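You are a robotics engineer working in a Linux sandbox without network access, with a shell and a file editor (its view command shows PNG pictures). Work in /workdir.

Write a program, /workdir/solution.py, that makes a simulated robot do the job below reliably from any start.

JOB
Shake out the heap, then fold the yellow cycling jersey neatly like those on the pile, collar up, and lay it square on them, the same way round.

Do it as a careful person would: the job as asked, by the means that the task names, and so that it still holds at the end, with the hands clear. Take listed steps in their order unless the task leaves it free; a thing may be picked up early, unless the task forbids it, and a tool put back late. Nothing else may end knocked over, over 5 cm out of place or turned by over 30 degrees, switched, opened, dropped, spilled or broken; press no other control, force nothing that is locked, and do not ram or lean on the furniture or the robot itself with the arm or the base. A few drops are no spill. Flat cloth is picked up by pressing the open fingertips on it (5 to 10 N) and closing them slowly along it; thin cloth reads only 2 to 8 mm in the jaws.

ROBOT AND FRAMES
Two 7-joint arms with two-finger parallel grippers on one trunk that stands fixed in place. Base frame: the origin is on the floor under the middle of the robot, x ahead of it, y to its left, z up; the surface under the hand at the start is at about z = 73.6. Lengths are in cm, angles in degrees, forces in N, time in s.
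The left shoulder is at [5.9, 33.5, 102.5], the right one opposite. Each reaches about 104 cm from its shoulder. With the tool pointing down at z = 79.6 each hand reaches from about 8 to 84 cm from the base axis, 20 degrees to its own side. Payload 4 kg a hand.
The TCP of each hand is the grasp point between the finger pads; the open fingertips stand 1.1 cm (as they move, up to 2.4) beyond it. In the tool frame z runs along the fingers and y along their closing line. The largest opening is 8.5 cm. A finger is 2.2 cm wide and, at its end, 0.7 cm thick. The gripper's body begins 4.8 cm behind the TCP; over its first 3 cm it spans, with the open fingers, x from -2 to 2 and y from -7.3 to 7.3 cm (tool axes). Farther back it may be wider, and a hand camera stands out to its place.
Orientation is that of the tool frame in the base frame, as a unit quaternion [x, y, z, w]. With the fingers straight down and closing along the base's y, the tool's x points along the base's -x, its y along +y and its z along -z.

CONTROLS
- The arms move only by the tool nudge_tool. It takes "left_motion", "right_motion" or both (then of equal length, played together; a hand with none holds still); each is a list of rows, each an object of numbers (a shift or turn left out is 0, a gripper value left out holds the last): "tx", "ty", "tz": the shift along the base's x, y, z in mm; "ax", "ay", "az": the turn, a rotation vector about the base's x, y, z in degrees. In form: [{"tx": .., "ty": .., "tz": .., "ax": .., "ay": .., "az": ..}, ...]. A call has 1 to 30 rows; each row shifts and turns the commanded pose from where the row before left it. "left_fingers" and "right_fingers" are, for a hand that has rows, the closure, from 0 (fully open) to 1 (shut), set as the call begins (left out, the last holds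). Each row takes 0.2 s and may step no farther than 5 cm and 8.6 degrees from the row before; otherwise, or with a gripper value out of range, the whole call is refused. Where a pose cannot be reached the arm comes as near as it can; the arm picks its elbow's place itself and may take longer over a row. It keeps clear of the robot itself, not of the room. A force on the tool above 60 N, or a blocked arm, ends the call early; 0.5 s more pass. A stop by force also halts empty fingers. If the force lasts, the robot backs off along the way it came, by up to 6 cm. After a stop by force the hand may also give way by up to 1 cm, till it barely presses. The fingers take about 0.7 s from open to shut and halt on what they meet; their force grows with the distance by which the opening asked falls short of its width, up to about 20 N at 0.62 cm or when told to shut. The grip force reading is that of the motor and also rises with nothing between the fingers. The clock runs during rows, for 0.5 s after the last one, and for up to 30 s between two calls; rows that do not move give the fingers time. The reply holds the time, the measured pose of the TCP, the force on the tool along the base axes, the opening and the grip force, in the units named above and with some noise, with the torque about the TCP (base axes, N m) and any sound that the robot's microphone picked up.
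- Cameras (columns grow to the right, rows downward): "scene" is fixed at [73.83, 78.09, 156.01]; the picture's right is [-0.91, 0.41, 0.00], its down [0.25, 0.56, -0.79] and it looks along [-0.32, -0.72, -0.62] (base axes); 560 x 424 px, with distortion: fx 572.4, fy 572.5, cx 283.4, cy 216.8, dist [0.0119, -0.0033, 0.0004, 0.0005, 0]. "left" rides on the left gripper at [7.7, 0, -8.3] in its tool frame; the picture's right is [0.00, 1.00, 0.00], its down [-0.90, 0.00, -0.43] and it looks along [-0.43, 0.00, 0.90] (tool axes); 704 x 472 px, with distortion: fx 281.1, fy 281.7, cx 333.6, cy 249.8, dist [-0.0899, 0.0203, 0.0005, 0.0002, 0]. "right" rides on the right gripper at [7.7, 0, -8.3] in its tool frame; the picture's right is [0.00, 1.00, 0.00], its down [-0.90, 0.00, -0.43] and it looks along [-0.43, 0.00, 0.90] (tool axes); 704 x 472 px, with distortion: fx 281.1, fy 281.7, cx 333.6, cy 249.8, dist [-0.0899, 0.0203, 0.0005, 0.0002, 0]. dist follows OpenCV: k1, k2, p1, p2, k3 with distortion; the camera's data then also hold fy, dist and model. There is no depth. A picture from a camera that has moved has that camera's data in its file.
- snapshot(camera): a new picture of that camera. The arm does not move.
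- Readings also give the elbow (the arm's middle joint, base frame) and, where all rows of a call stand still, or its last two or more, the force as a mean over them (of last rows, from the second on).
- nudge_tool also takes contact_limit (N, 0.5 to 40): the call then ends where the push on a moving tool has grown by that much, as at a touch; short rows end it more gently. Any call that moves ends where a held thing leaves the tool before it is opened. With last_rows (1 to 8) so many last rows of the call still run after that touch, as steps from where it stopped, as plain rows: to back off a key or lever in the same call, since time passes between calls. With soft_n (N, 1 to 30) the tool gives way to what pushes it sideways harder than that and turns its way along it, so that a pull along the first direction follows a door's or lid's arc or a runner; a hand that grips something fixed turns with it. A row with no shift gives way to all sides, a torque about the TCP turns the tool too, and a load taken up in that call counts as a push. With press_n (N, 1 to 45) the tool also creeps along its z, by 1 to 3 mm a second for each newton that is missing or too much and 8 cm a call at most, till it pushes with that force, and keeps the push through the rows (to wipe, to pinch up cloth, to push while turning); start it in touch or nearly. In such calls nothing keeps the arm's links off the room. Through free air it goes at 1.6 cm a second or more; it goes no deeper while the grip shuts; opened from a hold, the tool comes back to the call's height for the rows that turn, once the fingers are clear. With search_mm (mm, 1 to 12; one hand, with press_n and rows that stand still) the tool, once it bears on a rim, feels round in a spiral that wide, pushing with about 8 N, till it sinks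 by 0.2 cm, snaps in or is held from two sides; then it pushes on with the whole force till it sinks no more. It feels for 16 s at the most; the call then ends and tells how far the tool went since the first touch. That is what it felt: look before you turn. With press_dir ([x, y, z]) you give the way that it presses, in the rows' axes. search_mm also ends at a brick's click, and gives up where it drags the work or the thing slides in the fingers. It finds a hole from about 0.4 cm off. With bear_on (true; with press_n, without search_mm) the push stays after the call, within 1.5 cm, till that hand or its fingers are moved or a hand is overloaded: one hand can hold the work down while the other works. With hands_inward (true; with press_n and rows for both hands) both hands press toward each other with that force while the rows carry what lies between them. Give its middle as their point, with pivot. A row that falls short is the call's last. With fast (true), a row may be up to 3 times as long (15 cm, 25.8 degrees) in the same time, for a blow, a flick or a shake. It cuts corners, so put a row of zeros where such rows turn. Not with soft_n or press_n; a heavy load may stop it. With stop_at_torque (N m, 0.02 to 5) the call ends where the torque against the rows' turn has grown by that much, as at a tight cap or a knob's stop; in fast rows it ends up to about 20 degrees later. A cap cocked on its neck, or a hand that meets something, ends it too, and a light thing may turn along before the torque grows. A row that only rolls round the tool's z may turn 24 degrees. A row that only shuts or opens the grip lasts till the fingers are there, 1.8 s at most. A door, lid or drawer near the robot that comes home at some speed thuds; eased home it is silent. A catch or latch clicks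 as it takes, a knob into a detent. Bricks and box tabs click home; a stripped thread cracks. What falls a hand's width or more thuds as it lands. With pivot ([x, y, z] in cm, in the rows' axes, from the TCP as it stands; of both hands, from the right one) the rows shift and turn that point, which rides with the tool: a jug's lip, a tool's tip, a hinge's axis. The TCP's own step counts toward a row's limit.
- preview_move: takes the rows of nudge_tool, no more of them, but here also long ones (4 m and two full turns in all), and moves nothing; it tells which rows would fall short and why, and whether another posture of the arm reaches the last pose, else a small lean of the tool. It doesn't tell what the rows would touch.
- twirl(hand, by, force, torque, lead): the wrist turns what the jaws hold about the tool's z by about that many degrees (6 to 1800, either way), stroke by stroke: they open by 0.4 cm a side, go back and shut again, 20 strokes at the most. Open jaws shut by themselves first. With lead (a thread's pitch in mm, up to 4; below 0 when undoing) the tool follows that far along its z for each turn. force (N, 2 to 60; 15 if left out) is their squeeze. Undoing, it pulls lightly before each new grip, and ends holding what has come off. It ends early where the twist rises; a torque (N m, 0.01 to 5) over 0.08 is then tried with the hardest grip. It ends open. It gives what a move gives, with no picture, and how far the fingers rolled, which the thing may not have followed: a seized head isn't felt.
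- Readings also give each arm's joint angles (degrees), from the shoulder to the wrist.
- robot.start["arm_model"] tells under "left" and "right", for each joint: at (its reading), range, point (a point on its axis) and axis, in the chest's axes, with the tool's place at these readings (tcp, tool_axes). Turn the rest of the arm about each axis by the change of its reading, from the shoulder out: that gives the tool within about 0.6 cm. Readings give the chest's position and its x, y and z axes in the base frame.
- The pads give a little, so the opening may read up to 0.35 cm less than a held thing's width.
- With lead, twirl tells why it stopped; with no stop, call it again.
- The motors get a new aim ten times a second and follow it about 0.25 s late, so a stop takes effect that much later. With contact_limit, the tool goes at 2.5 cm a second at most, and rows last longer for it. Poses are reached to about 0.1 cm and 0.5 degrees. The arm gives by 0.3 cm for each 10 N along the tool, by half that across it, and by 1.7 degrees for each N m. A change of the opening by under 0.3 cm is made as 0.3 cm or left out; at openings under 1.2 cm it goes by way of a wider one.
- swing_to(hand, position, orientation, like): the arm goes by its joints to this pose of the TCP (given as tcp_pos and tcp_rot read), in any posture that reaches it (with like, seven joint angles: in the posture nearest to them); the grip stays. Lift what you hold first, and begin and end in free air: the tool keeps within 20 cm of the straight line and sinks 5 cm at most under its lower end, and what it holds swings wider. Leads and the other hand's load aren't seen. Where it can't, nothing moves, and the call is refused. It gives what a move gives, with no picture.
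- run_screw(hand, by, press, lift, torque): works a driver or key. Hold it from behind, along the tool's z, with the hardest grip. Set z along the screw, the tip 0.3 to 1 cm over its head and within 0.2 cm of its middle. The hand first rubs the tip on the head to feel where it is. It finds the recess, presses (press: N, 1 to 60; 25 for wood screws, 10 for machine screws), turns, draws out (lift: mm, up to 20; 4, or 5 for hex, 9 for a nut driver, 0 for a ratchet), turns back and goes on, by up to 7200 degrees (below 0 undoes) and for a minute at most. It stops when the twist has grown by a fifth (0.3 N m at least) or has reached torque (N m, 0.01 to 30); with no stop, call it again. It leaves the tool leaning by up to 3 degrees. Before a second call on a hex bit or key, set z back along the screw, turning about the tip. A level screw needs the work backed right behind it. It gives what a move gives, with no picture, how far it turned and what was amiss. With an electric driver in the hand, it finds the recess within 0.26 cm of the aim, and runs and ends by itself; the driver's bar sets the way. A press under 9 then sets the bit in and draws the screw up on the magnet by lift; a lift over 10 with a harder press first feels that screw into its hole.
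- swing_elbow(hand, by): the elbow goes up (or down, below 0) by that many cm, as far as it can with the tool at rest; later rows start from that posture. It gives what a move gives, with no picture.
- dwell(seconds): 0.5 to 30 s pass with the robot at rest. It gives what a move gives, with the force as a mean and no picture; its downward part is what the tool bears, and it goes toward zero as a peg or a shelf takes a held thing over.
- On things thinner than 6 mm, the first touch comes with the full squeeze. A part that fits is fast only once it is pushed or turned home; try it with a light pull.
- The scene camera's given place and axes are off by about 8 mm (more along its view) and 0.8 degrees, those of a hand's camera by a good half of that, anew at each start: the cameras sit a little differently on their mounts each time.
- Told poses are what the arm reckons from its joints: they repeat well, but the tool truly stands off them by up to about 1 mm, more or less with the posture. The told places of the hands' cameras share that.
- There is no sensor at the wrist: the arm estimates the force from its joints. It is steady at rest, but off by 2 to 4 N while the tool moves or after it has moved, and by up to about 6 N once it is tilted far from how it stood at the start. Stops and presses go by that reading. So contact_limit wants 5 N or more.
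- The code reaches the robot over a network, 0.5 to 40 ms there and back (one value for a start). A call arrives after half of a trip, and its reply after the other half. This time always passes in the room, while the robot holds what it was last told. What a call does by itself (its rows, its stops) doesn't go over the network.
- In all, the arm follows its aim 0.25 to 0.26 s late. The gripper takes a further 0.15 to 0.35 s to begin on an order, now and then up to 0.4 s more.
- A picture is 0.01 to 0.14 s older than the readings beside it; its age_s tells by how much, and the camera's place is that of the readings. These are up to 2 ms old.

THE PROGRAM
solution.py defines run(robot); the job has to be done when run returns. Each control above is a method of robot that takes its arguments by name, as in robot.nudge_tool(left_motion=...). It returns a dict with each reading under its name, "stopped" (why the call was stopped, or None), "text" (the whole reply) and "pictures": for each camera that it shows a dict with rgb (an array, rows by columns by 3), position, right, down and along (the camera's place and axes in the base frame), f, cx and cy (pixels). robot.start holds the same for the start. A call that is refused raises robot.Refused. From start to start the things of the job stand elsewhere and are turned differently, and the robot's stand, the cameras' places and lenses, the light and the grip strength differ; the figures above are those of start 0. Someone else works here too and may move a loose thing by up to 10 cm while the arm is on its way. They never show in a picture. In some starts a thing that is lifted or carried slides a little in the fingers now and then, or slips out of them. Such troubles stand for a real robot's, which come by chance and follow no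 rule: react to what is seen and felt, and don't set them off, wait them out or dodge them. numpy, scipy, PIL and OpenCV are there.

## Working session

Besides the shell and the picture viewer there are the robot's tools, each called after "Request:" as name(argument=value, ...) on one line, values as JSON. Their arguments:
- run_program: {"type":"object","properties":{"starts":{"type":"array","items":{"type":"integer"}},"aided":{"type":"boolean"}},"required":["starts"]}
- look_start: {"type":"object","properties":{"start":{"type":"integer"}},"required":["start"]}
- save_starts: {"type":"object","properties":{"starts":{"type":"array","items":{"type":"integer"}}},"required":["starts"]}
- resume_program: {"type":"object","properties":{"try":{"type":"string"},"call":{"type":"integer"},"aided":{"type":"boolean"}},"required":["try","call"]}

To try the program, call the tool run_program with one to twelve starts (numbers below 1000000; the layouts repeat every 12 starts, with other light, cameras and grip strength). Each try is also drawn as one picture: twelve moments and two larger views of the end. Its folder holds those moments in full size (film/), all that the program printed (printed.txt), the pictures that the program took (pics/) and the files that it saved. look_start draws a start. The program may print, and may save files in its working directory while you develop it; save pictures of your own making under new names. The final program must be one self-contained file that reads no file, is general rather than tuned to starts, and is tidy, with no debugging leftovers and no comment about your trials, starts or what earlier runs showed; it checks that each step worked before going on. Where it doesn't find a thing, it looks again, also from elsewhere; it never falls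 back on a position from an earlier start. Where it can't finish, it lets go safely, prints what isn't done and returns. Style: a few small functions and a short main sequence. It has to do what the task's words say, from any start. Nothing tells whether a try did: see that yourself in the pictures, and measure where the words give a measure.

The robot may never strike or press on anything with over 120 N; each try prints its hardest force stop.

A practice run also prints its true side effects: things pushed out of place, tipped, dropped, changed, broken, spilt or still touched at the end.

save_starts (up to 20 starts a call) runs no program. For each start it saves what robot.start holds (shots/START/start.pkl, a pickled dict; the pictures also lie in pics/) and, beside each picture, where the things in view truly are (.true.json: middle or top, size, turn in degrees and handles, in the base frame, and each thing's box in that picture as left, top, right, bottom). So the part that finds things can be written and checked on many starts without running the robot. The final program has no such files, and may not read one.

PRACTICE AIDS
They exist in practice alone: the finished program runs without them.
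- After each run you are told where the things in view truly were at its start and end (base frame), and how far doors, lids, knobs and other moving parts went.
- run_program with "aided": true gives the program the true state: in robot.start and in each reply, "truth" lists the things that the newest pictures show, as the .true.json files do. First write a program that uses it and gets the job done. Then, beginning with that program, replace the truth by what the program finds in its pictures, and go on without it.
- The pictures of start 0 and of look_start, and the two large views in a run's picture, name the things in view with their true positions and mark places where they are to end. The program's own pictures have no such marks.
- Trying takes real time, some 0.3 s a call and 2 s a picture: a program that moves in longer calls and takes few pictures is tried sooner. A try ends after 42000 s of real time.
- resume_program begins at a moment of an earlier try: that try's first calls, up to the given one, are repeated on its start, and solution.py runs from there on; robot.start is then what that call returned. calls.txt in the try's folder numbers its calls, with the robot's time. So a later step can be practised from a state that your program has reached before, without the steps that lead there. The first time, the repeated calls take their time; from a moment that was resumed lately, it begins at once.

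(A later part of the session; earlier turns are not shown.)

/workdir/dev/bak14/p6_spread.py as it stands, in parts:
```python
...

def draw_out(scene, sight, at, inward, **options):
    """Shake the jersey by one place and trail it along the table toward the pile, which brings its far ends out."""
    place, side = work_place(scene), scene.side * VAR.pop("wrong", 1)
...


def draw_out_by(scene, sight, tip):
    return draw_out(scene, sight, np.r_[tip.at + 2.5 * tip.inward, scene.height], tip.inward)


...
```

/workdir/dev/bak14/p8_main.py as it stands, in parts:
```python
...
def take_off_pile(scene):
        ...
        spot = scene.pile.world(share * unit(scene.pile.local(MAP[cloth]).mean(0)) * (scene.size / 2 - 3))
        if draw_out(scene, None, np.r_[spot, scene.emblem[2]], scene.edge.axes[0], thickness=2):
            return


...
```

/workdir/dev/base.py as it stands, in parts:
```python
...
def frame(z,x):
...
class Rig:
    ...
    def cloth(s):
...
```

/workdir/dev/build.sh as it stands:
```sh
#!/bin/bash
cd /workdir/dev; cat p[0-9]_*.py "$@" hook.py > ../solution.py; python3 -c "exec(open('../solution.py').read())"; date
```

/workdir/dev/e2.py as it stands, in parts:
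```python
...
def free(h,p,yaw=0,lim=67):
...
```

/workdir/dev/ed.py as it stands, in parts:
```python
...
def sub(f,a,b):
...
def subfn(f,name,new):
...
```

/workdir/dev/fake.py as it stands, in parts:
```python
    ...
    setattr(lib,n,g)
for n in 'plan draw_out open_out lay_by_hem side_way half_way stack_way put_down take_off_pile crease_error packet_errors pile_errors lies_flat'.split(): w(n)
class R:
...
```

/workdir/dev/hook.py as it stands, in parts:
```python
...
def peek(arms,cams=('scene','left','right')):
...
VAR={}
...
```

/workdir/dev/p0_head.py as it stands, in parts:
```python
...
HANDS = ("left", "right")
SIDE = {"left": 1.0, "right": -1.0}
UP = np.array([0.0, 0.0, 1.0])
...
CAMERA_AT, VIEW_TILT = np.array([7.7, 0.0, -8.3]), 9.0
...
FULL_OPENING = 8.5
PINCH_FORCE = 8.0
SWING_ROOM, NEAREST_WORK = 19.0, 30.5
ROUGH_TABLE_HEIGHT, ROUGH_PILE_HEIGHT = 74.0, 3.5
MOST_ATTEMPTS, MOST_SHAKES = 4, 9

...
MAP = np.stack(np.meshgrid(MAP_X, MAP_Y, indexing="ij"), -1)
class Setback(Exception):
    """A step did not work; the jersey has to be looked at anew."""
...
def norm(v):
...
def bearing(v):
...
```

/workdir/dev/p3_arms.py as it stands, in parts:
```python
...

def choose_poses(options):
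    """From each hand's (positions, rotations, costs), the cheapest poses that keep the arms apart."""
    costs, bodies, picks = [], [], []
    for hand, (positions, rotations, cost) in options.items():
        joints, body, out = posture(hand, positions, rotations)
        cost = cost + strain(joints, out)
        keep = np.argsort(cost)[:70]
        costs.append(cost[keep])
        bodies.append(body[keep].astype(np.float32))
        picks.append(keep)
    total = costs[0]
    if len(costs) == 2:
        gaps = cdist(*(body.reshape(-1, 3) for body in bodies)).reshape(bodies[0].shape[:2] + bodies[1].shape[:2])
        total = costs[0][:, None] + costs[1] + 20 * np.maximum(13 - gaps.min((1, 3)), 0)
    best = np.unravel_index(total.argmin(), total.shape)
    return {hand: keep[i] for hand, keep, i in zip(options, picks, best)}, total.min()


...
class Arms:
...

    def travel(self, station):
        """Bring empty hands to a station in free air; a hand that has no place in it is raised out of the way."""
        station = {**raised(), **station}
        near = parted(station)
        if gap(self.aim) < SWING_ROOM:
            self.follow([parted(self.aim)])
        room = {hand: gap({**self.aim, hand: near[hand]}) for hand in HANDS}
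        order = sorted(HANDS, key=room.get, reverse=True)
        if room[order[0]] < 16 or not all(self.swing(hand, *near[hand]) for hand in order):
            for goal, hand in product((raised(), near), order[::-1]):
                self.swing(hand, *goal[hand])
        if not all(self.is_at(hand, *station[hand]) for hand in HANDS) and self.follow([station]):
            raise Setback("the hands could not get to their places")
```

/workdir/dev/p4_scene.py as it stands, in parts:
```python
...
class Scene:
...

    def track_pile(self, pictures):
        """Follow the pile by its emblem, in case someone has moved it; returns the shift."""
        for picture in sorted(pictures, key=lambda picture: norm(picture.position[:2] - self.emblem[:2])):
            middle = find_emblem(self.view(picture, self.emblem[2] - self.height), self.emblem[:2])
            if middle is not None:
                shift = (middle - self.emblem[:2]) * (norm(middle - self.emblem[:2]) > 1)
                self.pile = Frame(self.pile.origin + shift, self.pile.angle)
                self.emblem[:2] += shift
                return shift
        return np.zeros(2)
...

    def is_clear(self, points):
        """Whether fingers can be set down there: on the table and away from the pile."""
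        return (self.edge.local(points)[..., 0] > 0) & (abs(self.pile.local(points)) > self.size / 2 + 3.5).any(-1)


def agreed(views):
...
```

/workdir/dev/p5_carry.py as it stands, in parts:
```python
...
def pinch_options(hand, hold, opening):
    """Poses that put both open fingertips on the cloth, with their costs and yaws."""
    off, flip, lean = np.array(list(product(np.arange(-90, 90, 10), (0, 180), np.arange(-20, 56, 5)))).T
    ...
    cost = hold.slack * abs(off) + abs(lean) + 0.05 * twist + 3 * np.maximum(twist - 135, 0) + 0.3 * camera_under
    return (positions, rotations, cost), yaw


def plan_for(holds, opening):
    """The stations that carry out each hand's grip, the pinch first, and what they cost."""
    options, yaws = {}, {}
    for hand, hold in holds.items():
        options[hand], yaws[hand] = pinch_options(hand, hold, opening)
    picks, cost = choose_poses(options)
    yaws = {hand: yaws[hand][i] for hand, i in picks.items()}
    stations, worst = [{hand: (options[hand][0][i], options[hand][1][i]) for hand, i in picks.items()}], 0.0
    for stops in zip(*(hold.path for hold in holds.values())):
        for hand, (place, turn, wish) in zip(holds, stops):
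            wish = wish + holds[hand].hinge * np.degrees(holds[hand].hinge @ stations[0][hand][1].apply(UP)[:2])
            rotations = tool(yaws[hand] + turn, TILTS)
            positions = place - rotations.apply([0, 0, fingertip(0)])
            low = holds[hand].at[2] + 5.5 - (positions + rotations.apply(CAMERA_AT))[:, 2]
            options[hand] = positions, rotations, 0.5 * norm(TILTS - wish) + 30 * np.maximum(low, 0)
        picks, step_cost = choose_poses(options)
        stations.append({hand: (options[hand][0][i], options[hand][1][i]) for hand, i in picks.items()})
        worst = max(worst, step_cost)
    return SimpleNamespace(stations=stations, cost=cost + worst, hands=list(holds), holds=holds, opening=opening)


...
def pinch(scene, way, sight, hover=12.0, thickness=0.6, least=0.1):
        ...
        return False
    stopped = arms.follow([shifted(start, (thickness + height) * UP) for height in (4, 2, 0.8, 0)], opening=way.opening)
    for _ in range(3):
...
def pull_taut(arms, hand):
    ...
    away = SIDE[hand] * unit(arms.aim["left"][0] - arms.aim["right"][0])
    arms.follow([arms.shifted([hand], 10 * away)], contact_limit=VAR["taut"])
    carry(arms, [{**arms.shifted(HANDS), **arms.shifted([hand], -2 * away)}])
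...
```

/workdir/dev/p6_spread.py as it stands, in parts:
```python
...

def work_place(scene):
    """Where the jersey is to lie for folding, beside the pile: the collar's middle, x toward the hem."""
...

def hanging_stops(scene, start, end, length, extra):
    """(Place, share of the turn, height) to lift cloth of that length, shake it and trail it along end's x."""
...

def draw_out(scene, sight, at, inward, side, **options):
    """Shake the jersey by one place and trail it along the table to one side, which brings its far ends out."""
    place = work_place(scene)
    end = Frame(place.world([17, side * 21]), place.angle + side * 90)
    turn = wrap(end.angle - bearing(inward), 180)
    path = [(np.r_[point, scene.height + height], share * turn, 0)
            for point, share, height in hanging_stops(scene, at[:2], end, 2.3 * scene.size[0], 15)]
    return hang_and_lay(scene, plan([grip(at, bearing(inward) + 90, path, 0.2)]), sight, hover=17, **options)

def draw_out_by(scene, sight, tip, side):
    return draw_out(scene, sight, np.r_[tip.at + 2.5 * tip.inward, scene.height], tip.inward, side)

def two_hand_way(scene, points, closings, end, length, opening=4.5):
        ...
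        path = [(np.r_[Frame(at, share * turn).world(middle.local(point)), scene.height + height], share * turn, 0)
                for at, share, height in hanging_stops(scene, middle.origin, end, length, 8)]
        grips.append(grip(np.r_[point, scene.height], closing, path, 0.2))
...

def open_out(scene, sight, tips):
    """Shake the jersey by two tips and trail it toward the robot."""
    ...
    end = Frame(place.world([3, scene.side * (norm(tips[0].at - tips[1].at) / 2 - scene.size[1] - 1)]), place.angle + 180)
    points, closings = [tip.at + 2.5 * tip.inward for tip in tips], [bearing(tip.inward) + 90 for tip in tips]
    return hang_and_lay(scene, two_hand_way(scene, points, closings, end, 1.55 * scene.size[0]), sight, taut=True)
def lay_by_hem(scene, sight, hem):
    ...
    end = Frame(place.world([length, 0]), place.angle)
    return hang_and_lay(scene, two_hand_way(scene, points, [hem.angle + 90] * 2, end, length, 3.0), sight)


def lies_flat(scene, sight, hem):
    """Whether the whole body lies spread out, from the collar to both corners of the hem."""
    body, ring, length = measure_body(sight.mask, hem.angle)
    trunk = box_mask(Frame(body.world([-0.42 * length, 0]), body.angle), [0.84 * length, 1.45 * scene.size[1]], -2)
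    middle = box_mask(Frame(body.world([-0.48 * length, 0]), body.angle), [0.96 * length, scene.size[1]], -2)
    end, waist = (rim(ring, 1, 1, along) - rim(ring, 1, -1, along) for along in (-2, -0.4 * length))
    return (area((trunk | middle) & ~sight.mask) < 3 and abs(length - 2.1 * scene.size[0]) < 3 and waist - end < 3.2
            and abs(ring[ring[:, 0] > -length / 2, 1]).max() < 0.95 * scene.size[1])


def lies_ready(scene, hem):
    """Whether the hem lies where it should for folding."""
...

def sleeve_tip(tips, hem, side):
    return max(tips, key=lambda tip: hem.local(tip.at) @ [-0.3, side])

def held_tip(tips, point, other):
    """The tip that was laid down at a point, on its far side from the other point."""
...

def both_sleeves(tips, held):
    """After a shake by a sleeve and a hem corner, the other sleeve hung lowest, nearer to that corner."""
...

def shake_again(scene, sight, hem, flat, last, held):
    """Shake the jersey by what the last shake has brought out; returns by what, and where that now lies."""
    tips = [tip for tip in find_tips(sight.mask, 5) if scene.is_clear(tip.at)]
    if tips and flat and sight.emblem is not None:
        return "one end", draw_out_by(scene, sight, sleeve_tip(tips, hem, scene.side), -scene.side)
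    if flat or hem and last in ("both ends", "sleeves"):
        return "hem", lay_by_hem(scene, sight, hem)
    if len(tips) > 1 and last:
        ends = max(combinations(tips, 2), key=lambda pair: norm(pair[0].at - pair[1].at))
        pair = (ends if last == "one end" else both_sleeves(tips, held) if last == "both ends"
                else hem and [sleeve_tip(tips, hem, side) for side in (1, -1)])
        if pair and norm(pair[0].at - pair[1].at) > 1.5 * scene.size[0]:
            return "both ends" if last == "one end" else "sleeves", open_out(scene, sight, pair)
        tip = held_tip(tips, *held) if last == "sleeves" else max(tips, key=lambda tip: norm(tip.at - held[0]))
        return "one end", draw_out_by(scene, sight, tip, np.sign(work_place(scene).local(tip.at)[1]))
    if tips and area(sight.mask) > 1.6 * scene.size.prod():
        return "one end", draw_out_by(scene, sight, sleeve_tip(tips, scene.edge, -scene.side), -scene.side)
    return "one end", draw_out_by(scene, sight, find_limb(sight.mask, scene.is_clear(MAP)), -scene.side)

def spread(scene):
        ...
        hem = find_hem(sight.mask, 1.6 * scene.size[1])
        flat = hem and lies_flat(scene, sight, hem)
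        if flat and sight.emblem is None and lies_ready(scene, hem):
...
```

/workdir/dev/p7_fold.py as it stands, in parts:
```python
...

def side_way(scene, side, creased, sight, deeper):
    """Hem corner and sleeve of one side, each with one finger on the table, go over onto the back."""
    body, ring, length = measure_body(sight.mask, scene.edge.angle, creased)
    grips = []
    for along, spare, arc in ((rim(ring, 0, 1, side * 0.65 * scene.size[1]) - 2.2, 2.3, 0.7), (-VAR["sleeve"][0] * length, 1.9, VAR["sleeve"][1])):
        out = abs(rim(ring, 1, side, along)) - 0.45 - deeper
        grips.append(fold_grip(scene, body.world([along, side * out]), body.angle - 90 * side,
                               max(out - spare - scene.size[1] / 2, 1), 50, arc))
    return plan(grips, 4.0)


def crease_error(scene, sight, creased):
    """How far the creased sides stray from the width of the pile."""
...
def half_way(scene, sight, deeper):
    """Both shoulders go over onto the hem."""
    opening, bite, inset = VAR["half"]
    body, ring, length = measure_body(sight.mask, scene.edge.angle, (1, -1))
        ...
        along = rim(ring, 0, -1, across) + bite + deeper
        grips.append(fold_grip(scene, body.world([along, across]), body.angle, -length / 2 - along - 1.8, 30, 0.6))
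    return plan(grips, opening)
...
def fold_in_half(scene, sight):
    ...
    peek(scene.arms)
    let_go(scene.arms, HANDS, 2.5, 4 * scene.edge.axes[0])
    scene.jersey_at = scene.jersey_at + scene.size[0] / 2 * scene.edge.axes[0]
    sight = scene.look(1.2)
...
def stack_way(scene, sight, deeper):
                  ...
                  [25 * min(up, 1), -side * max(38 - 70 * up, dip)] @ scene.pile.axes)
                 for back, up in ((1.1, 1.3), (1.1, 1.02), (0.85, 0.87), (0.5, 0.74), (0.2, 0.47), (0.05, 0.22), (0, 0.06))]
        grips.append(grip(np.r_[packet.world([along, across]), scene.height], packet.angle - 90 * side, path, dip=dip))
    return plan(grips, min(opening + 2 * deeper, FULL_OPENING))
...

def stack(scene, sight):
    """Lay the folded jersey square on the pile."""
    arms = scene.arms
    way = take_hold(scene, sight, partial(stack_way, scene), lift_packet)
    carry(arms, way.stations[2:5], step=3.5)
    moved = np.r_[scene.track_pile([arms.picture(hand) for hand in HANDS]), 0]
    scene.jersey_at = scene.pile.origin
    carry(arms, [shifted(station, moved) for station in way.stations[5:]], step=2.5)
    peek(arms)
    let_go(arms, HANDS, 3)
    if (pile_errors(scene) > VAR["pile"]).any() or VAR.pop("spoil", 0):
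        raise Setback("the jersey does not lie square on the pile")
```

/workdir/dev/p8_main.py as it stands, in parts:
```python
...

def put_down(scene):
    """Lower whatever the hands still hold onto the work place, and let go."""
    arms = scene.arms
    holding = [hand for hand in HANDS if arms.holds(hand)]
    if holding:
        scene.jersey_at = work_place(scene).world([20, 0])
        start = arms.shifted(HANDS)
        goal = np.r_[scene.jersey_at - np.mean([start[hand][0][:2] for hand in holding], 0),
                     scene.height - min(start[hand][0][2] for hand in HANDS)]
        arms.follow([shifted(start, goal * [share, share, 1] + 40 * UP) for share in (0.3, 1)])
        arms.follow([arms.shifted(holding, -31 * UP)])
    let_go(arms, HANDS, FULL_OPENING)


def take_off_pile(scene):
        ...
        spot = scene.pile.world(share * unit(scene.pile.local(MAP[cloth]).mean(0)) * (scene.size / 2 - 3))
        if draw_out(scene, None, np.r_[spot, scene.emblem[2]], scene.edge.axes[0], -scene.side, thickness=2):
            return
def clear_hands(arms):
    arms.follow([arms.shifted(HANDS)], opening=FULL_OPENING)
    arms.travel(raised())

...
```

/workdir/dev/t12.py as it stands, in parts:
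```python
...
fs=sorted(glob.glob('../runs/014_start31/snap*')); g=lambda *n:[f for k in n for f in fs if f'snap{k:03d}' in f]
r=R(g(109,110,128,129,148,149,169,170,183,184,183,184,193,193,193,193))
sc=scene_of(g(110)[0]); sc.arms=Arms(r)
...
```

```bash
cd /workdir/dev; cat > e17.py <<'E'
from ed import *
sub('p0_head.py','''PINCH_FORCE = 8.0
SWING_ROOM, NEAREST_WORK = 19.0, 30.5''','''PINCH_FORCE, TAUT_FORCE = 8.0, 4.5
SWING_ROOM, NEAREST_WORK, FARTHEST_WORK = 19.0, 30.5, 84.0''')
sub('p0_head.py','MOST_ATTEMPTS, MOST_SHAKES = 4, 9','MOST_ATTEMPTS, MOST_SHAKES = 6, 12')

subfn('p3_arms.py','choose_poses','''
def choose_poses(options):
    """From each hand's (positions, rotations, costs), the cheapest poses that keep the arms apart."""
    costs, bodies, picks = [], [], []
    for hand in HANDS:
        positions, rotations, cost = options.get(hand, (*parked()[hand], 0.0))
        joints, body, out = posture(hand, positions, rotations)
        cost = cost + strain(joints, out)
        keep = np.argsort(cost)[:70]
        costs.append(cost[keep])
        bodies.append(body[keep].astype(np.float32))
        picks.append(keep)
    gaps = cdist(*(body.reshape(-1, 3) for body in bodies)).reshape(bodies[0].shape[:2] + bodies[1].shape[:2])
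    total = costs[0][:, None] + costs[1] + 20 * np.maximum(13 - gaps.min((1, 3)), 0)
    best = np.unravel_index(total.argmin(), total.shape)
    return {hand: keep[i] for hand, keep, i in zip(HANDS, picks, best) if hand in options}, total.min()
''')
subfn('p3_arms.py','raised','''
def raised(sideways, lean, ahead=40.0):
    """A station high over the table."""
    return {hand: (np.array([ahead, sideways * SIDE[hand], 130.0]), tool(0, (lean, 0))) for hand in HANDS}


def parked():
    return raised(56, 12, 32)
''')
subfn('p3_arms.py','travel','''
    def travel(self, station):
        """Bring empty hands as near to a station in free air as leaves them room; a hand with no place in it is parked."""
        station = parted({**parked(), **station})
        if gap(self.aim) < SWING_ROOM:
            self.follow([parted(self.aim)])
        room = {hand: gap({**self.aim, hand: station[hand]}) for hand in HANDS}
        order = sorted(HANDS, key=room.get, reverse=True)
        if room[order[0]] < 16 or not all(self.swing(hand, *station[hand]) for hand in order):
            for goal, hand in product((parked(), station), order[::-1]):
                self.swing(hand, *goal[hand])
        if not all(self.is_at(hand, *station[hand]) for hand in HANDS) and self.follow([station]):
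            raise Setback("the hands could not get to their places")
''')
subfn('p3_arms.py','holds','''
    def is_shut(self, hand):
        return self.state[hand + "_gripper_width"] < 2.0

    def holds(self, hand, least=0.1):
        return self.is_shut(hand) and self.state[hand + "_gripper_width"] > least
''')

subfn('p4_scene.py','track_pile','''
    def track_pile(self, pictures):
        """Follow the pile by its emblem, in case someone has moved it."""
        picture = min(pictures, key=lambda picture: norm(picture.position[:2] - self.emblem[:2]))
        middle = find_emblem(self.view(picture, self.emblem[2] - self.height), self.emblem[:2])
        if middle is not None and norm(middle - self.emblem[:2]) > 4:
            self.pile = Frame(self.pile.origin + middle - self.emblem[:2], self.pile.angle)
            self.emblem[:2] = middle
''')
subfn('p4_scene.py','is_clear','''
    def is_clear(self, points):
        """Whether fingers can be set down there: on the table and away from the pile."""
        return (self.edge.local(points)[..., 0] > 1) & (abs(self.pile.local(points)) > self.size / 2 + 3.8).any(-1)
''')

sub('p5_carry.py','with their costs and yaws."""','with their costs; their yaws; the fingers\' edge that touches."""')
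sub('p5_carry.py','    return (positions, rotations, cost), yaw\n','    return (positions, rotations, cost), yaw, touching[:, 0]\n')
subfn('p5_carry.py','plan_for','''
def plan_for(holds, opening):
    """The stations that carry out each hand's grip, the pinch first, and what they cost."""
    options, yaws, edges = {}, {}, {}
    for hand, hold in holds.items():
        options[hand], yaws[hand], edges[hand] = pinch_options(hand, hold, opening)
    pinches, cost = choose_poses(options)
    stations, worst = [{hand: (options[hand][0][i], options[hand][1][i]) for hand, i in pinches.items()}], 0.0
    for stops in zip(*(hold.path for hold in holds.values())):
        for hand, (place, turn, wish) in zip(holds, stops):
            wish = wish + holds[hand].hinge * np.degrees(holds[hand].hinge @ stations[0][hand][1].apply(UP)[:2])
            rotations = tool(yaws[hand][pinches[hand]] + turn, TILTS)
            positions = place - rotations.apply([edges[hand][pinches[hand]], 0, fingertip(0)])
            low = holds[hand].at[2] + 5.5 - (positions + rotations.apply(CAMERA_AT))[:, 2]
            options[hand] = positions, rotations, 0.5 * norm(TILTS - wish) + 30 * np.maximum(low, 0)
        picks, step_cost = choose_poses(options)
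        stations.append({hand: (options[hand][0][i], options[hand][1][i]) for hand, i in picks.items()})
        worst = max(worst, step_cost)
    return SimpleNamespace(stations=stations, cost=cost + worst, hands=list(holds), holds=holds, opening=opening)
''')
sub('p5_carry.py','for height in (4, 2, 0.8, 0)]','for height in (6, 4, 2, 0.8, 0)]')
sub('p5_carry.py','contact_limit=VAR["taut"]','contact_limit=TAUT_FORCE')
subfn('p5_carry.py','let_go','''
def let_go(arms, hands, opening=4.5):
    """Open the jaws and draw the hands off the cloth."""
    arms.follow([arms.shifted(hands)], opening=opening)
    clear = {hand: (arms.aim[hand][0] - arms.aim[hand][1].apply(4 * UP), arms.aim[hand][1]) for hand in hands}
    arms.follow([clear, shifted(clear, 9 * UP)])


def stroke_over(arms, way, opening=2.5):
    """Open the jaws and stroke the edge that stood in them over, the lower fingertips no deeper than they were."""
    level = {hand: (position + (opening / 2 + 0.7) * abs(rotation.apply([0, 1, 0])[2]) * UP, rotation)
             for hand, (position, rotation) in arms.aim.items()}
    arms.follow([arms.shifted(HANDS)], opening=opening)
    arms.follow([level, shifted(level, np.r_[way, 0])], step=2)
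''')

subfn('p6_spread.py','hanging_stops','''
def hanging_stops(scene, start, end, length, extra, early):
    """(Place, share of the turn, height) to lift cloth of that length, shake it and trail it along end's x.

    `early` is the share of the way to the place of shaking that is made before the cloth hangs free.
    """
    run = length + extra
    top = scene.edge.world(np.maximum(scene.edge.local(end.world([-run, 0])), [8, -np.inf]))
    rise = ((early / 5, 0.4 * length), (early, length), (1, length + 8))
    lay = ((run, length + 3), (run - 14, length - 4), ((run - 14) / 2, (length - 3) / 2), (0, 1.2))
    return ([(start + share * (top - start), share, height) for share, height in rise]
            + [(end.world([-left, 0]), 1, height) for left, height in lay])
''')
sub('p6_spread.py','place.world([17, side * 21])','place.world([17, side * 17])')
sub('p6_spread.py','2.3 * scene.size[0], 15)]','2.3 * scene.size[0], 15, 0.1)]')
sub('p6_spread.py','end, length, 8)]','end, length, 8, 0.5)]')
sub('p6_spread.py','np.r_[tip.at + 2.5 * tip.inward, scene.height]','np.r_[inside(tip), scene.height]')
sub('p6_spread.py','def draw_out_by(','''def inside(tip):
    return tip.at + 2.5 * tip.inward


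def draw_out_by(''')
subfn('p6_spread.py','open_out','''
def open_out(scene, sight, tips, length, away):
    """Shake the jersey by two tips, from which it hangs that long, and trail it away from the robot or toward it."""
    place, room = work_place(scene), max(norm(tips[0].at - tips[1].at) / 2 - scene.size[1] + 1, 0)
    end = Frame(place.world([3 + away * (length - 1), scene.side * room]), place.angle + (0 if away else 180))
    way = two_hand_way(scene, [inside(tip) for tip in tips], [bearing(tip.inward) + 90 for tip in tips], end, length)
    return hang_and_lay(scene, way, sight, taut=True)
''')
sub('p6_spread.py','end, length, 3.0), sight)','end, length, 3.0), sight, least=0.18)')
subfn('p6_spread.py','lies_flat','''
def lies_flat(scene, sight, hem):
    """Whether the whole body lies spread out, from the collar to both corners of the hem."""
    body, ring, length = measure_body(sight.mask, hem.angle)
    trunk = box_mask(Frame(body.world([-0.42 * length, 0]), body.angle), [0.84 * length, 1.45 * scene.size[1]], -2)
    middle = box_mask(Frame(body.world([-0.48 * length, 0]), body.angle), [0.96 * length, scene.size[1]], -2)
    end, waist = (rim(ring, 1, 1, along) - rim(ring, 1, -1, along) for along in (-2, -0.4 * length))
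    return (area((trunk | middle) & ~sight.mask) < 3 and abs(length - 2.1 * scene.size[0]) < 3
            and 1.55 * scene.size[1] < waist < end + 3.2
            and abs(ring[ring[:, 0] > -length / 2, 1]).max() < 0.95 * scene.size[1])
''')
subfn('p6_spread.py','sleeve_tip','''
def corner_tip(tips, frame, side):
    """The tip that lies farthest toward -x and that side of a frame."""
    return max(tips, key=lambda tip: frame.local(tip.at) @ [-0.5, side])
''')
subfn('p6_spread.py','held_tip','')
subfn('p6_spread.py','both_sleeves','''
def next_pair(by, tips, held, middle):
    """The two tips to shake by, given where the last shake was let go and the middle of the cloth.

    The two ends are mostly a sleeve and a hem corner. Below them the other sleeve hangs lowest, nearer to that corner.
    Where a hem corner hung there instead, the tip that was held nearer to it is the other one.
    """
    if by == "both ends":
        return max(combinations(tips, 2), key=lambda pair: norm(pair[0].at - pair[1].at))
    lines = (Frame(held[0], bearing(held[1] - held[0]) + turn) for turn in (90, -90))
    line = min(lines, key=lambda line: line.local(middle)[0])
    if by == "low corners":
        return [corner_tip(tips, line, side) for side in (1, -1)]
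    lowest = corner_tip(tips, line, 0)
    kept = (max if by == "sleeves" else min)(held, key=lambda point: norm(point - lowest.at))
    return lowest, min(tips, key=lambda tip: norm(tip.at - kept) - 0.8 * norm(tip.at - lowest.at))
''')
subfn('p6_spread.py','shake_again','''
def shake_again(scene, sight, hem, flat, last, held):
    """Shake the jersey by what the last shake has brought out; returns by what, and where that now lies."""
    tips = [tip for tip in find_tips(sight.mask, 5) if scene.is_clear(inside(tip))]
    if tips and flat and sight.emblem is not None:
        return "one end", draw_out_by(scene, sight, corner_tip(tips, hem, scene.side))
    if flat or hem and last not in (None, "one end", "hem"):
        return "hem", lay_by_hem(scene, sight, hem)
    if len(tips) > 1 and last in NEXT_SHAKE:
        by, length, away = NEXT_SHAKE[last]
        away = away and (by != "sleeves" or VAR["away"])
        pair = next_pair(by, tips, held, MAP[sight.mask].mean(0))
        if norm(pair[0].at - pair[1].at) > 0.8 * scene.size[0]:
            return by, open_out(scene, sight, pair, length * scene.size[0], away)
    if tips and area(sight.mask) > 1.6 * scene.size.prod():
        return "one end", draw_out_by(scene, sight, corner_tip(tips, scene.edge, -scene.side))
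    return "one end", draw_out_by(scene, sight, find_limb(sight.mask, scene.is_clear(MAP)))
''')
sub('p6_spread.py','flat = hem and lies_flat','flat = last == "hem" and hem and lies_flat')
sub('p6_spread.py','def draw_out_by(scene, sight, tip, side):','def draw_out_by(scene, sight, tip):')
sub('p6_spread.py','tip.inward, side)','tip.inward)')
sub('p6_spread.py','def draw_out(scene, sight, at, inward, side, **options):','def draw_out(scene, sight, at, inward, **options):')
sub('p6_spread.py','trail it along the table to one side, which','trail it along the table toward the pile, which')
sub('p6_spread.py','Frame(place.world([17, side * 17]), place.angle + side * 90)','Frame(place.world([17, -17 * scene.side]), place.angle - 90 * scene.side)')
sub('p6_spread.py','def work_place(','''# What to shake by after each shake, how many folded lengths then hang down, and whether to trail away from the robot.
NEXT_SHAKE = {"one end": ("both ends", 1.55, False), "both ends": ("sleeves", 1.55, True), "sleeves": ("one edge", 1.9, True),
              "one edge": ("low corners", 1.75, True), "hem": ("low corners", 1.75, True)}


def work_place(''')

subfn('p7_fold.py','side_way','''
def side_way(scene, side, creased, sight, deeper):
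    """Hem corner and sleeve of one side, each with one finger on the table, go over onto the back."""
    body, ring, length = measure_body(sight.mask, scene.edge.angle, creased)
    corner = rim(ring, 0, 1, side * 0.65 * scene.size[1]) - max(body.origin[0] - FARTHEST_WORK, 0)
    grips = []
    for along, spare, arc in ((corner - 2.2, 2.3, 0.7), (-VAR["sleeve"][0] * length, 1.9, VAR["sleeve"][1])):
        out = min(abs(rim(ring, 1, side, along)) - 0.45, 1.05 * scene.size[1]) - deeper
        grips.append(fold_grip(scene, body.world([along, side * out]), body.angle - 90 * side,
                               max(out - spare - scene.size[1] / 2, 1), 50, arc))
    return plan(grips, 4.0)
''')
sub('p7_fold.py','''    let_go(scene.arms, HANDS, 2.5, 4 * scene.edge.axes[0])
''','''    stroke_over(scene.arms, 4 * scene.edge.axes[0])
    let_go(scene.arms, HANDS, 2.5)
''')
sub('p7_fold.py','opening, bite, inset = VAR["half"]','opening, bite, inset, arc = VAR["half"]')
sub('p7_fold.py','1.8, 30, 0.6))','1.8, 30, arc))')
sub('p7_fold.py','((1.1, 1.3), (1.1, 1.02), (0.85, 0.87), (0.5, 0.74), (0.2, 0.47), (0.05, 0.22), (0, 0.06))','VAR["lay"]')
sub('p7_fold.py','path, dip=dip))','path,\n                          dip=dip, hinge=packet.axes[0]))')
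subfn('p7_fold.py','stack','''
def stack(scene, sight):
    """Lay the folded jersey square on the pile."""
    if not scene.measure_pile():
        raise Setback("the top of the pile is not to be seen")
    way = take_hold(scene, sight, partial(stack_way, scene), lift_packet)
    carry(scene.arms, way.stations[2:5], step=3.5)
    scene.jersey_at = scene.pile.origin
    carry(scene.arms, way.stations[5:7], step=2.5)
    peek(scene.arms, ["scene"])
    carry(scene.arms, way.stations[7:], step=2.5)
    peek(scene.arms)
    let_go(scene.arms, HANDS, 3)
    if (pile_errors(scene) > VAR["pile"]).any() or VAR.pop("spoil", 0):
        raise Setback("the jersey does not lie square on the pile")
''')
subfn('p8_main.py','put_down','''
def put_down(scene):
    """Lift whatever the hands still hold, lower it onto the work place, and let go."""
    arms = scene.arms
    start = arms.shifted([hand for hand in HANDS if arms.is_shut(hand)] or HANDS)
    held = [start[hand][0] for hand in start if arms.holds(hand)]
    if held:
        scene.jersey_at = work_place(scene).world([17, 0])
        across, lowest = scene.jersey_at - np.mean(held, 0)[:2], min(position[2] for position, _ in start.values())
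        arms.follow([shifted(start, np.r_[share * across, scene.height + height - lowest])
                     for share, height in ((0.2, 42), (1, 42), (1, 9))])
    let_go(arms, list(start), FULL_OPENING)
''')
sub('p8_main.py','scene.edge.axes[0], -scene.side, thickness=2)','scene.edge.axes[0], thickness=2)')
sub('p8_main.py','arms.travel(raised())','arms.travel(parked())')
E
python3 e17.py; cat > v.py <<'E'
def variant(robot):
    i=which(robot)%12
    return dict(attempts=1+(i in(6,7)),crease=2.8,packet=[2.4,1.8,2.5],pile=[2.2,2.8],spoil=i in(6,7),away=i not in(1,4),
      sleeve=[(0.72,0.7),(0.75,0.55)][i in(0,2,3,6,7,11)],
      half=[(3.6,2.0,1.9,0.6),(4,2.4,2.2,0.6),(3.8,2.2,2.0,0.45)][i//2%3],
      stack=[(6,0.7,4.5,7),(6,0.7,5,7)][i%2],
      lay=[((1.1,1.3),(1.1,1.05),(0.8,0.8),(0.5,0.53),(0.24,0.28),(0,0.06)),
           ((1.1,1.3),(1.1,1.05),(0.85,0.8),(0.58,0.52),(0.3,0.25),(0.12,0.1),(0,0.06)),
           ((1.15,1.3),(1.15,1.1),(0.85,0.85),(0.5,0.6),(0.2,0.3),(0,0.06))][i%3])
E
python3 fake.py 12 2>&1 | cut -c1-170 | tail -60
```

```text
draw_out
  cost 41 {'left': [55.5, 20.0]} gap 
      l [56, 20, 76] z=[0, 0] yaw=-107 d=52 |
      l [52, 0, 77] z=[0, 0] yaw=-89 d=57 |
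open_out
  cost 60 {'left': [37.3, 33.7], 'right': [46.0, -5.3]} gap [28, 29, 32, 28, 33, 32, 29, 29]
      l [37, 34, 76] z=[-2, 5] yaw=-69 d=33 | r [46, -5, 76] z=[0, 0] yaw=108 d=49 |
      l [37, 40, 77] z=[0, 0] yaw=-80 d=33 | r [38, 0, 77] z=[0, 0] yaw=96 d=47 |
open_out
  cost 14 {'left': [60.9, 24.9], 'right': [28.2, -0.6]} gap [33, 33, 37, 38, 38, 38, 38, 39]
      l [61, 25, 76] z=[0, 0] yaw=26 d=56 | r [28, -1, 76] z=[0, 0] yaw=-11 d=40 |
      l [71, 42, 77] z=[0, 0] yaw=79 d=66 | r [72, 0, 77] z=[12, 6] yaw=43 d=67 |
lay_by_hem
  cost 23 {'left': [61.6, 30.1], 'right': [56.7, 0.9]} gap [30, 30, 31, 32, 30, 30, 30, 32]
      l [62, 30, 76] z=[0, 0] yaw=-9 d=56 | r [57, 1, 76] z=[0, 0] yaw=-9 d=62 |
      l [79, 32, 77] z=[12, 0] yaw=1 d=66 | r [79, 2, 77] z=[23, 12] yaw=-2 d=67 |
lies_flat
  = 1.0
side_way
  cost 92 {'left': [71.4, 33.0], 'right': [37.5, 34.8]} gap [14, 14, 14, 17, 22, 27, 24]
      l [71, 33, 76] z=[0, 0] yaw=4 d=66 | r [37, 34, 76] z=[40, 18] yaw=24 d=59 |
      l [71, 24, 78] z=[11, 38] yaw=-1 d=67 | r [38, 17, 78] z=[29, 43] yaw=0 d=34 |
crease_error
  = 4.4
side_way
  cost 50 {'left': [72.6, 5.4], 'right': [57.0, 4.7]} gap [14, 13, 13, 13, 13, 14, 15]
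      l [73, 5, 76] z=[10, 1] yaw=5 d=68 | r [57, 5, 76] z=[28, 2] yaw=5 d=51 |
      l [72, 9, 78] z=[11, -42] yaw=8 d=61 | r [56, 8, 78] z=[31, -31] yaw=17 d=68 |
crease_error
  = 4.7
half_way
  cost 44 {'left': [52.2, 23.3], 'right': [52.7, 5.8]} gap [17, 17, 17, 20, 19, 21, 20]
      l [52, 23, 76] z=[0, 0] yaw=94 d=48 | r [53, 6, 76] z=[0, 0] yaw=-86 d=61 |
      l [68, 24, 78] z=[-6, 0] yaw=94 d=66 | r [69, 6, 78] z=[6, 18] yaw=-85 d=67 |
```

```bash
cd /workdir/dev; sed -i 's/169,170,183,184,183,184,193/169,170,30,183,184,193/' t12.py; ls ../runs/014_start31/snap0[23]*; python3 - <<'E'
from lib import *
ims=[cv2.resize(cv2.imread(sorted(glob.glob(f'../runs/016_start{s}/film/*'))[0])[:,:,::-1],(340,255),interpolation=cv2.INTER_AREA) for s in range(24,36)]
save(tile(ims,4))
E
```

```text
../runs/014_start31/snap021_left_.pkl
../runs/014_start31/snap026_left_.pkl
../runs/014_start31/snap030_right_.pkl
../runs/014_start31/snap032_right_.pkl
../runs/014_start31/snap034_right_.pkl
../runs/014_start31/snap036_right_.pkl
../runs/014_start31/snap037_right_.pkl
```

View /workdir/tmp/a.png

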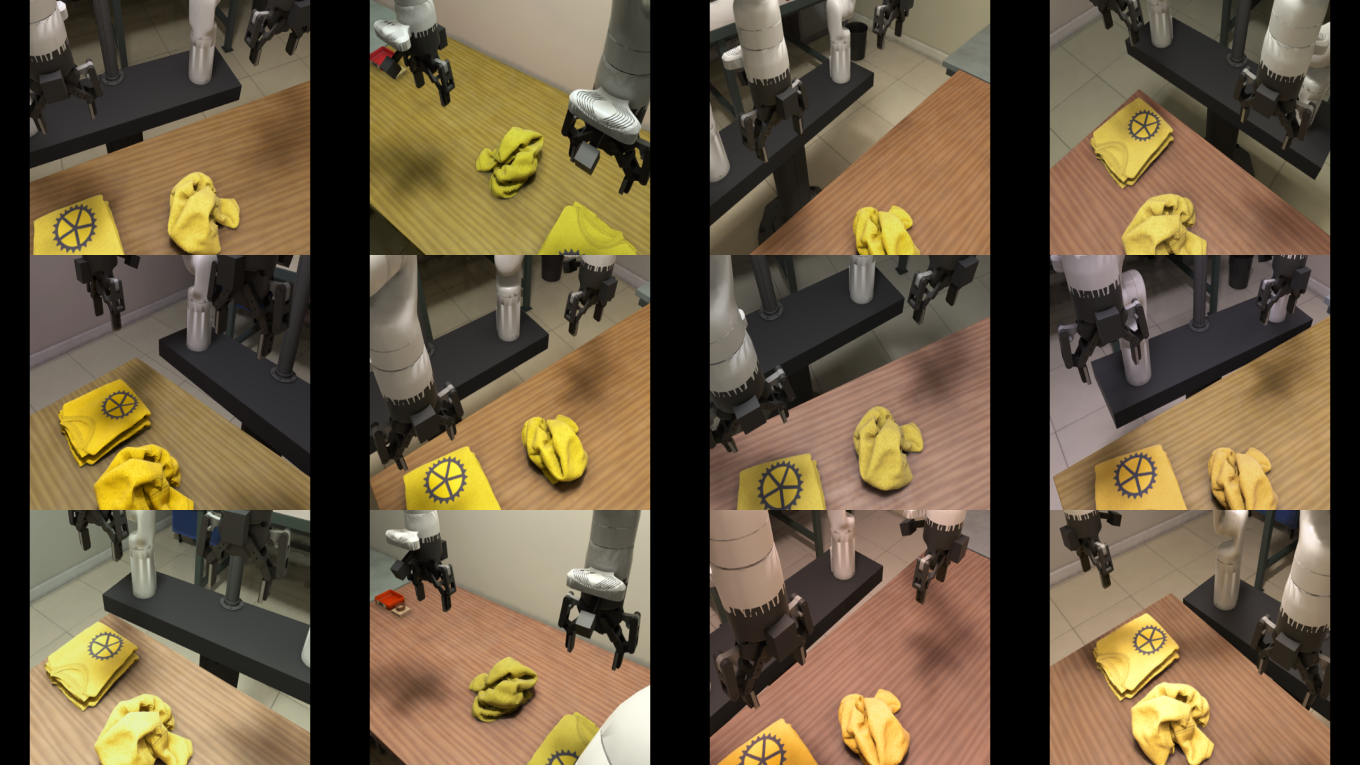

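```bash
cd /workdir/dev; sed -i 's/169,170,30,183/169,170,37,183/' t12.py; python3 t12.py 2>&1 | cut -c1-170 | tail -22; python3 fake.py 14 2>&1 | cut -c1-170 | head -18;  python3 fake.py 15 2>&1 | cut -c1-170 | head -14; ./build.sh which.py v.py
```

```text
      l [36, -1, 79] z=[-5, -42] yaw=2 d=35 | r [68, -3, 79] z=[22, -28] yaw=12 d=68 |
crease_error
  = 0.5
half_way
  cost 60 {'left': [26.2, 7.4], 'right': [27.4, -9.6]} gap [12, 14, 14, 14, 14, 14, 13]
      l [26, 7, 77] z=[0, -5] yaw=-84 d=31 | r [27, -10, 77] z=[0, 0] yaw=-84 d=33 |
      l [64, 11, 80] z=[-12, -6] yaw=-84 d=68 | r [66, -6, 80] z=[-6, 6] yaw=-85 d=68 |
packet_errors
  = [0.5 0.7 0.4]
stack_way
  cost 17 {'left': [64.2, 11.0], 'right': [65.9, -6.0]} gap [19, 19, 20, 20, 17, 16, 22, 21, 26, 28, 30]
      l [64, 11, 77] z=[1, -7] yaw=6 d=61 | r [66, -6, 77] z=[-1, 7] yaw=6 d=65 |
      l [52, -40, 82] z=[5, -42] yaw=-5 d=67 | r [49, -60, 82] z=[6, 33] yaw=-10 d=60 |
pile_errors
  = [1.2 0.6]
Traceback (most recent call last):
  File "/workdir/dev/t12.py", line 8, in <module>
    si=sc.look(); si=fold_sides(sc,si); si=fold_in_half(sc,si); stack(sc,si); peek=lambda a:0; print('ok')
                                                                ~~~~~^^^^^^^
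  File "/workdir/dev/p7_fold.py", line 153, in stack
    raise Setback("the jersey does not lie square on the pile")
lib.Setback: the jersey does not lie square on the pile
draw_out
  cost 54 {'left': [64.1, -5.7]} gap 
      l [64, -6, 76] z=[2, -5] yaw=-69 d=68 |
      l [59, -17, 78] z=[12, -6] yaw=-76 d=66 |
open_out
  cost 62 {'left': [64.0, 23.3], 'right': [58.9, -21.4]} gap [43, 43, 43, 43, 44, 43, 43, 43]
      l [64, 23, 76] z=[0, 0] yaw=69 d=59 | r [59, -21, 76] z=[0, 0] yaw=19 d=55 |
      l [49, 28, 78] z=[0, 0] yaw=71 d=44 | r [45, -17, 78] z=[0, 0] yaw=20 d=43 |
open_out
  cost 46 {'left': [74.8, 8.0], 'right': [43.4, -21.4]} gap [34, 37, 38, 38, 38, 38, 38, 41]
      l [75, 8, 76] z=[14, 5] yaw=22 d=68 | r [43, -21, 76] z=[0, 0] yaw=28 d=40 |
      l [83, 24, 77] z=[23, 0] yaw=66 d=66 | r [80, -20, 77] z=[12, 12] yaw=70 d=68 |
lay_by_hem
  cost 52 {'left': [76.7, 11.4], 'right': [69.1, -17.5]} gap [30, 32, 33, 32, 31, 30, 30, 32]
      l [77, 11, 76] z=[14, -4] yaw=-15 d=66 | r [69, -18, 76] z=[0, 0] yaw=-15 d=65 |
      l [90, 13, 77] z=[33, -11] yaw=-2 d=68 | r [87, -17, 77] z=[28, 0] yaw=-6 d=68 |
lies_flat
  = 1.0
draw_out
  cost 49 {'left': [59.7, 27.9]} gap 
      l [60, 28, 76] z=[0, 0] yaw=105 d=54 |
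      l [51, 15, 78] z=[0, 0] yaw=89 d=50 |
open_out
  cost 63 {'left': [50.1, 52.4], 'right': [51.5, 9.8]} gap [38, 38, 40, 38, 42, 40, 40, 34]
      l [50, 52, 76] z=[0, 0] yaw=85 d=48 | r [51, 10, 76] z=[0, 0] yaw=129 d=63 |
      l [38, 57, 78] z=[0, 0] yaw=82 d=40 | r [37, 14, 78] z=[0, 0] yaw=126 d=57 |
open_out
  cost 21 {'left': [67.5, 39.8], 'right': [35.4, 12.8]} gap [26, 25, 32, 36, 29, 38, 38, 41]
      l [67, 40, 76] z=[0, 0] yaw=27 d=62 | r [35, 13, 76] z=[0, 0] yaw=16 d=55 |
      l [73, 56, 78] z=[6, 0] yaw=76 d=68 | r [72, 13, 78] z=[17, 17] yaw=66 d=67 |
lay_by_hem
  cost 64 {'left': [69.8, 46.2], 'right': [68.1, 16.1]} gap [30, 32, 33, 33, 29, 31, 32, 33]
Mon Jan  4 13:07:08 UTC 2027
```

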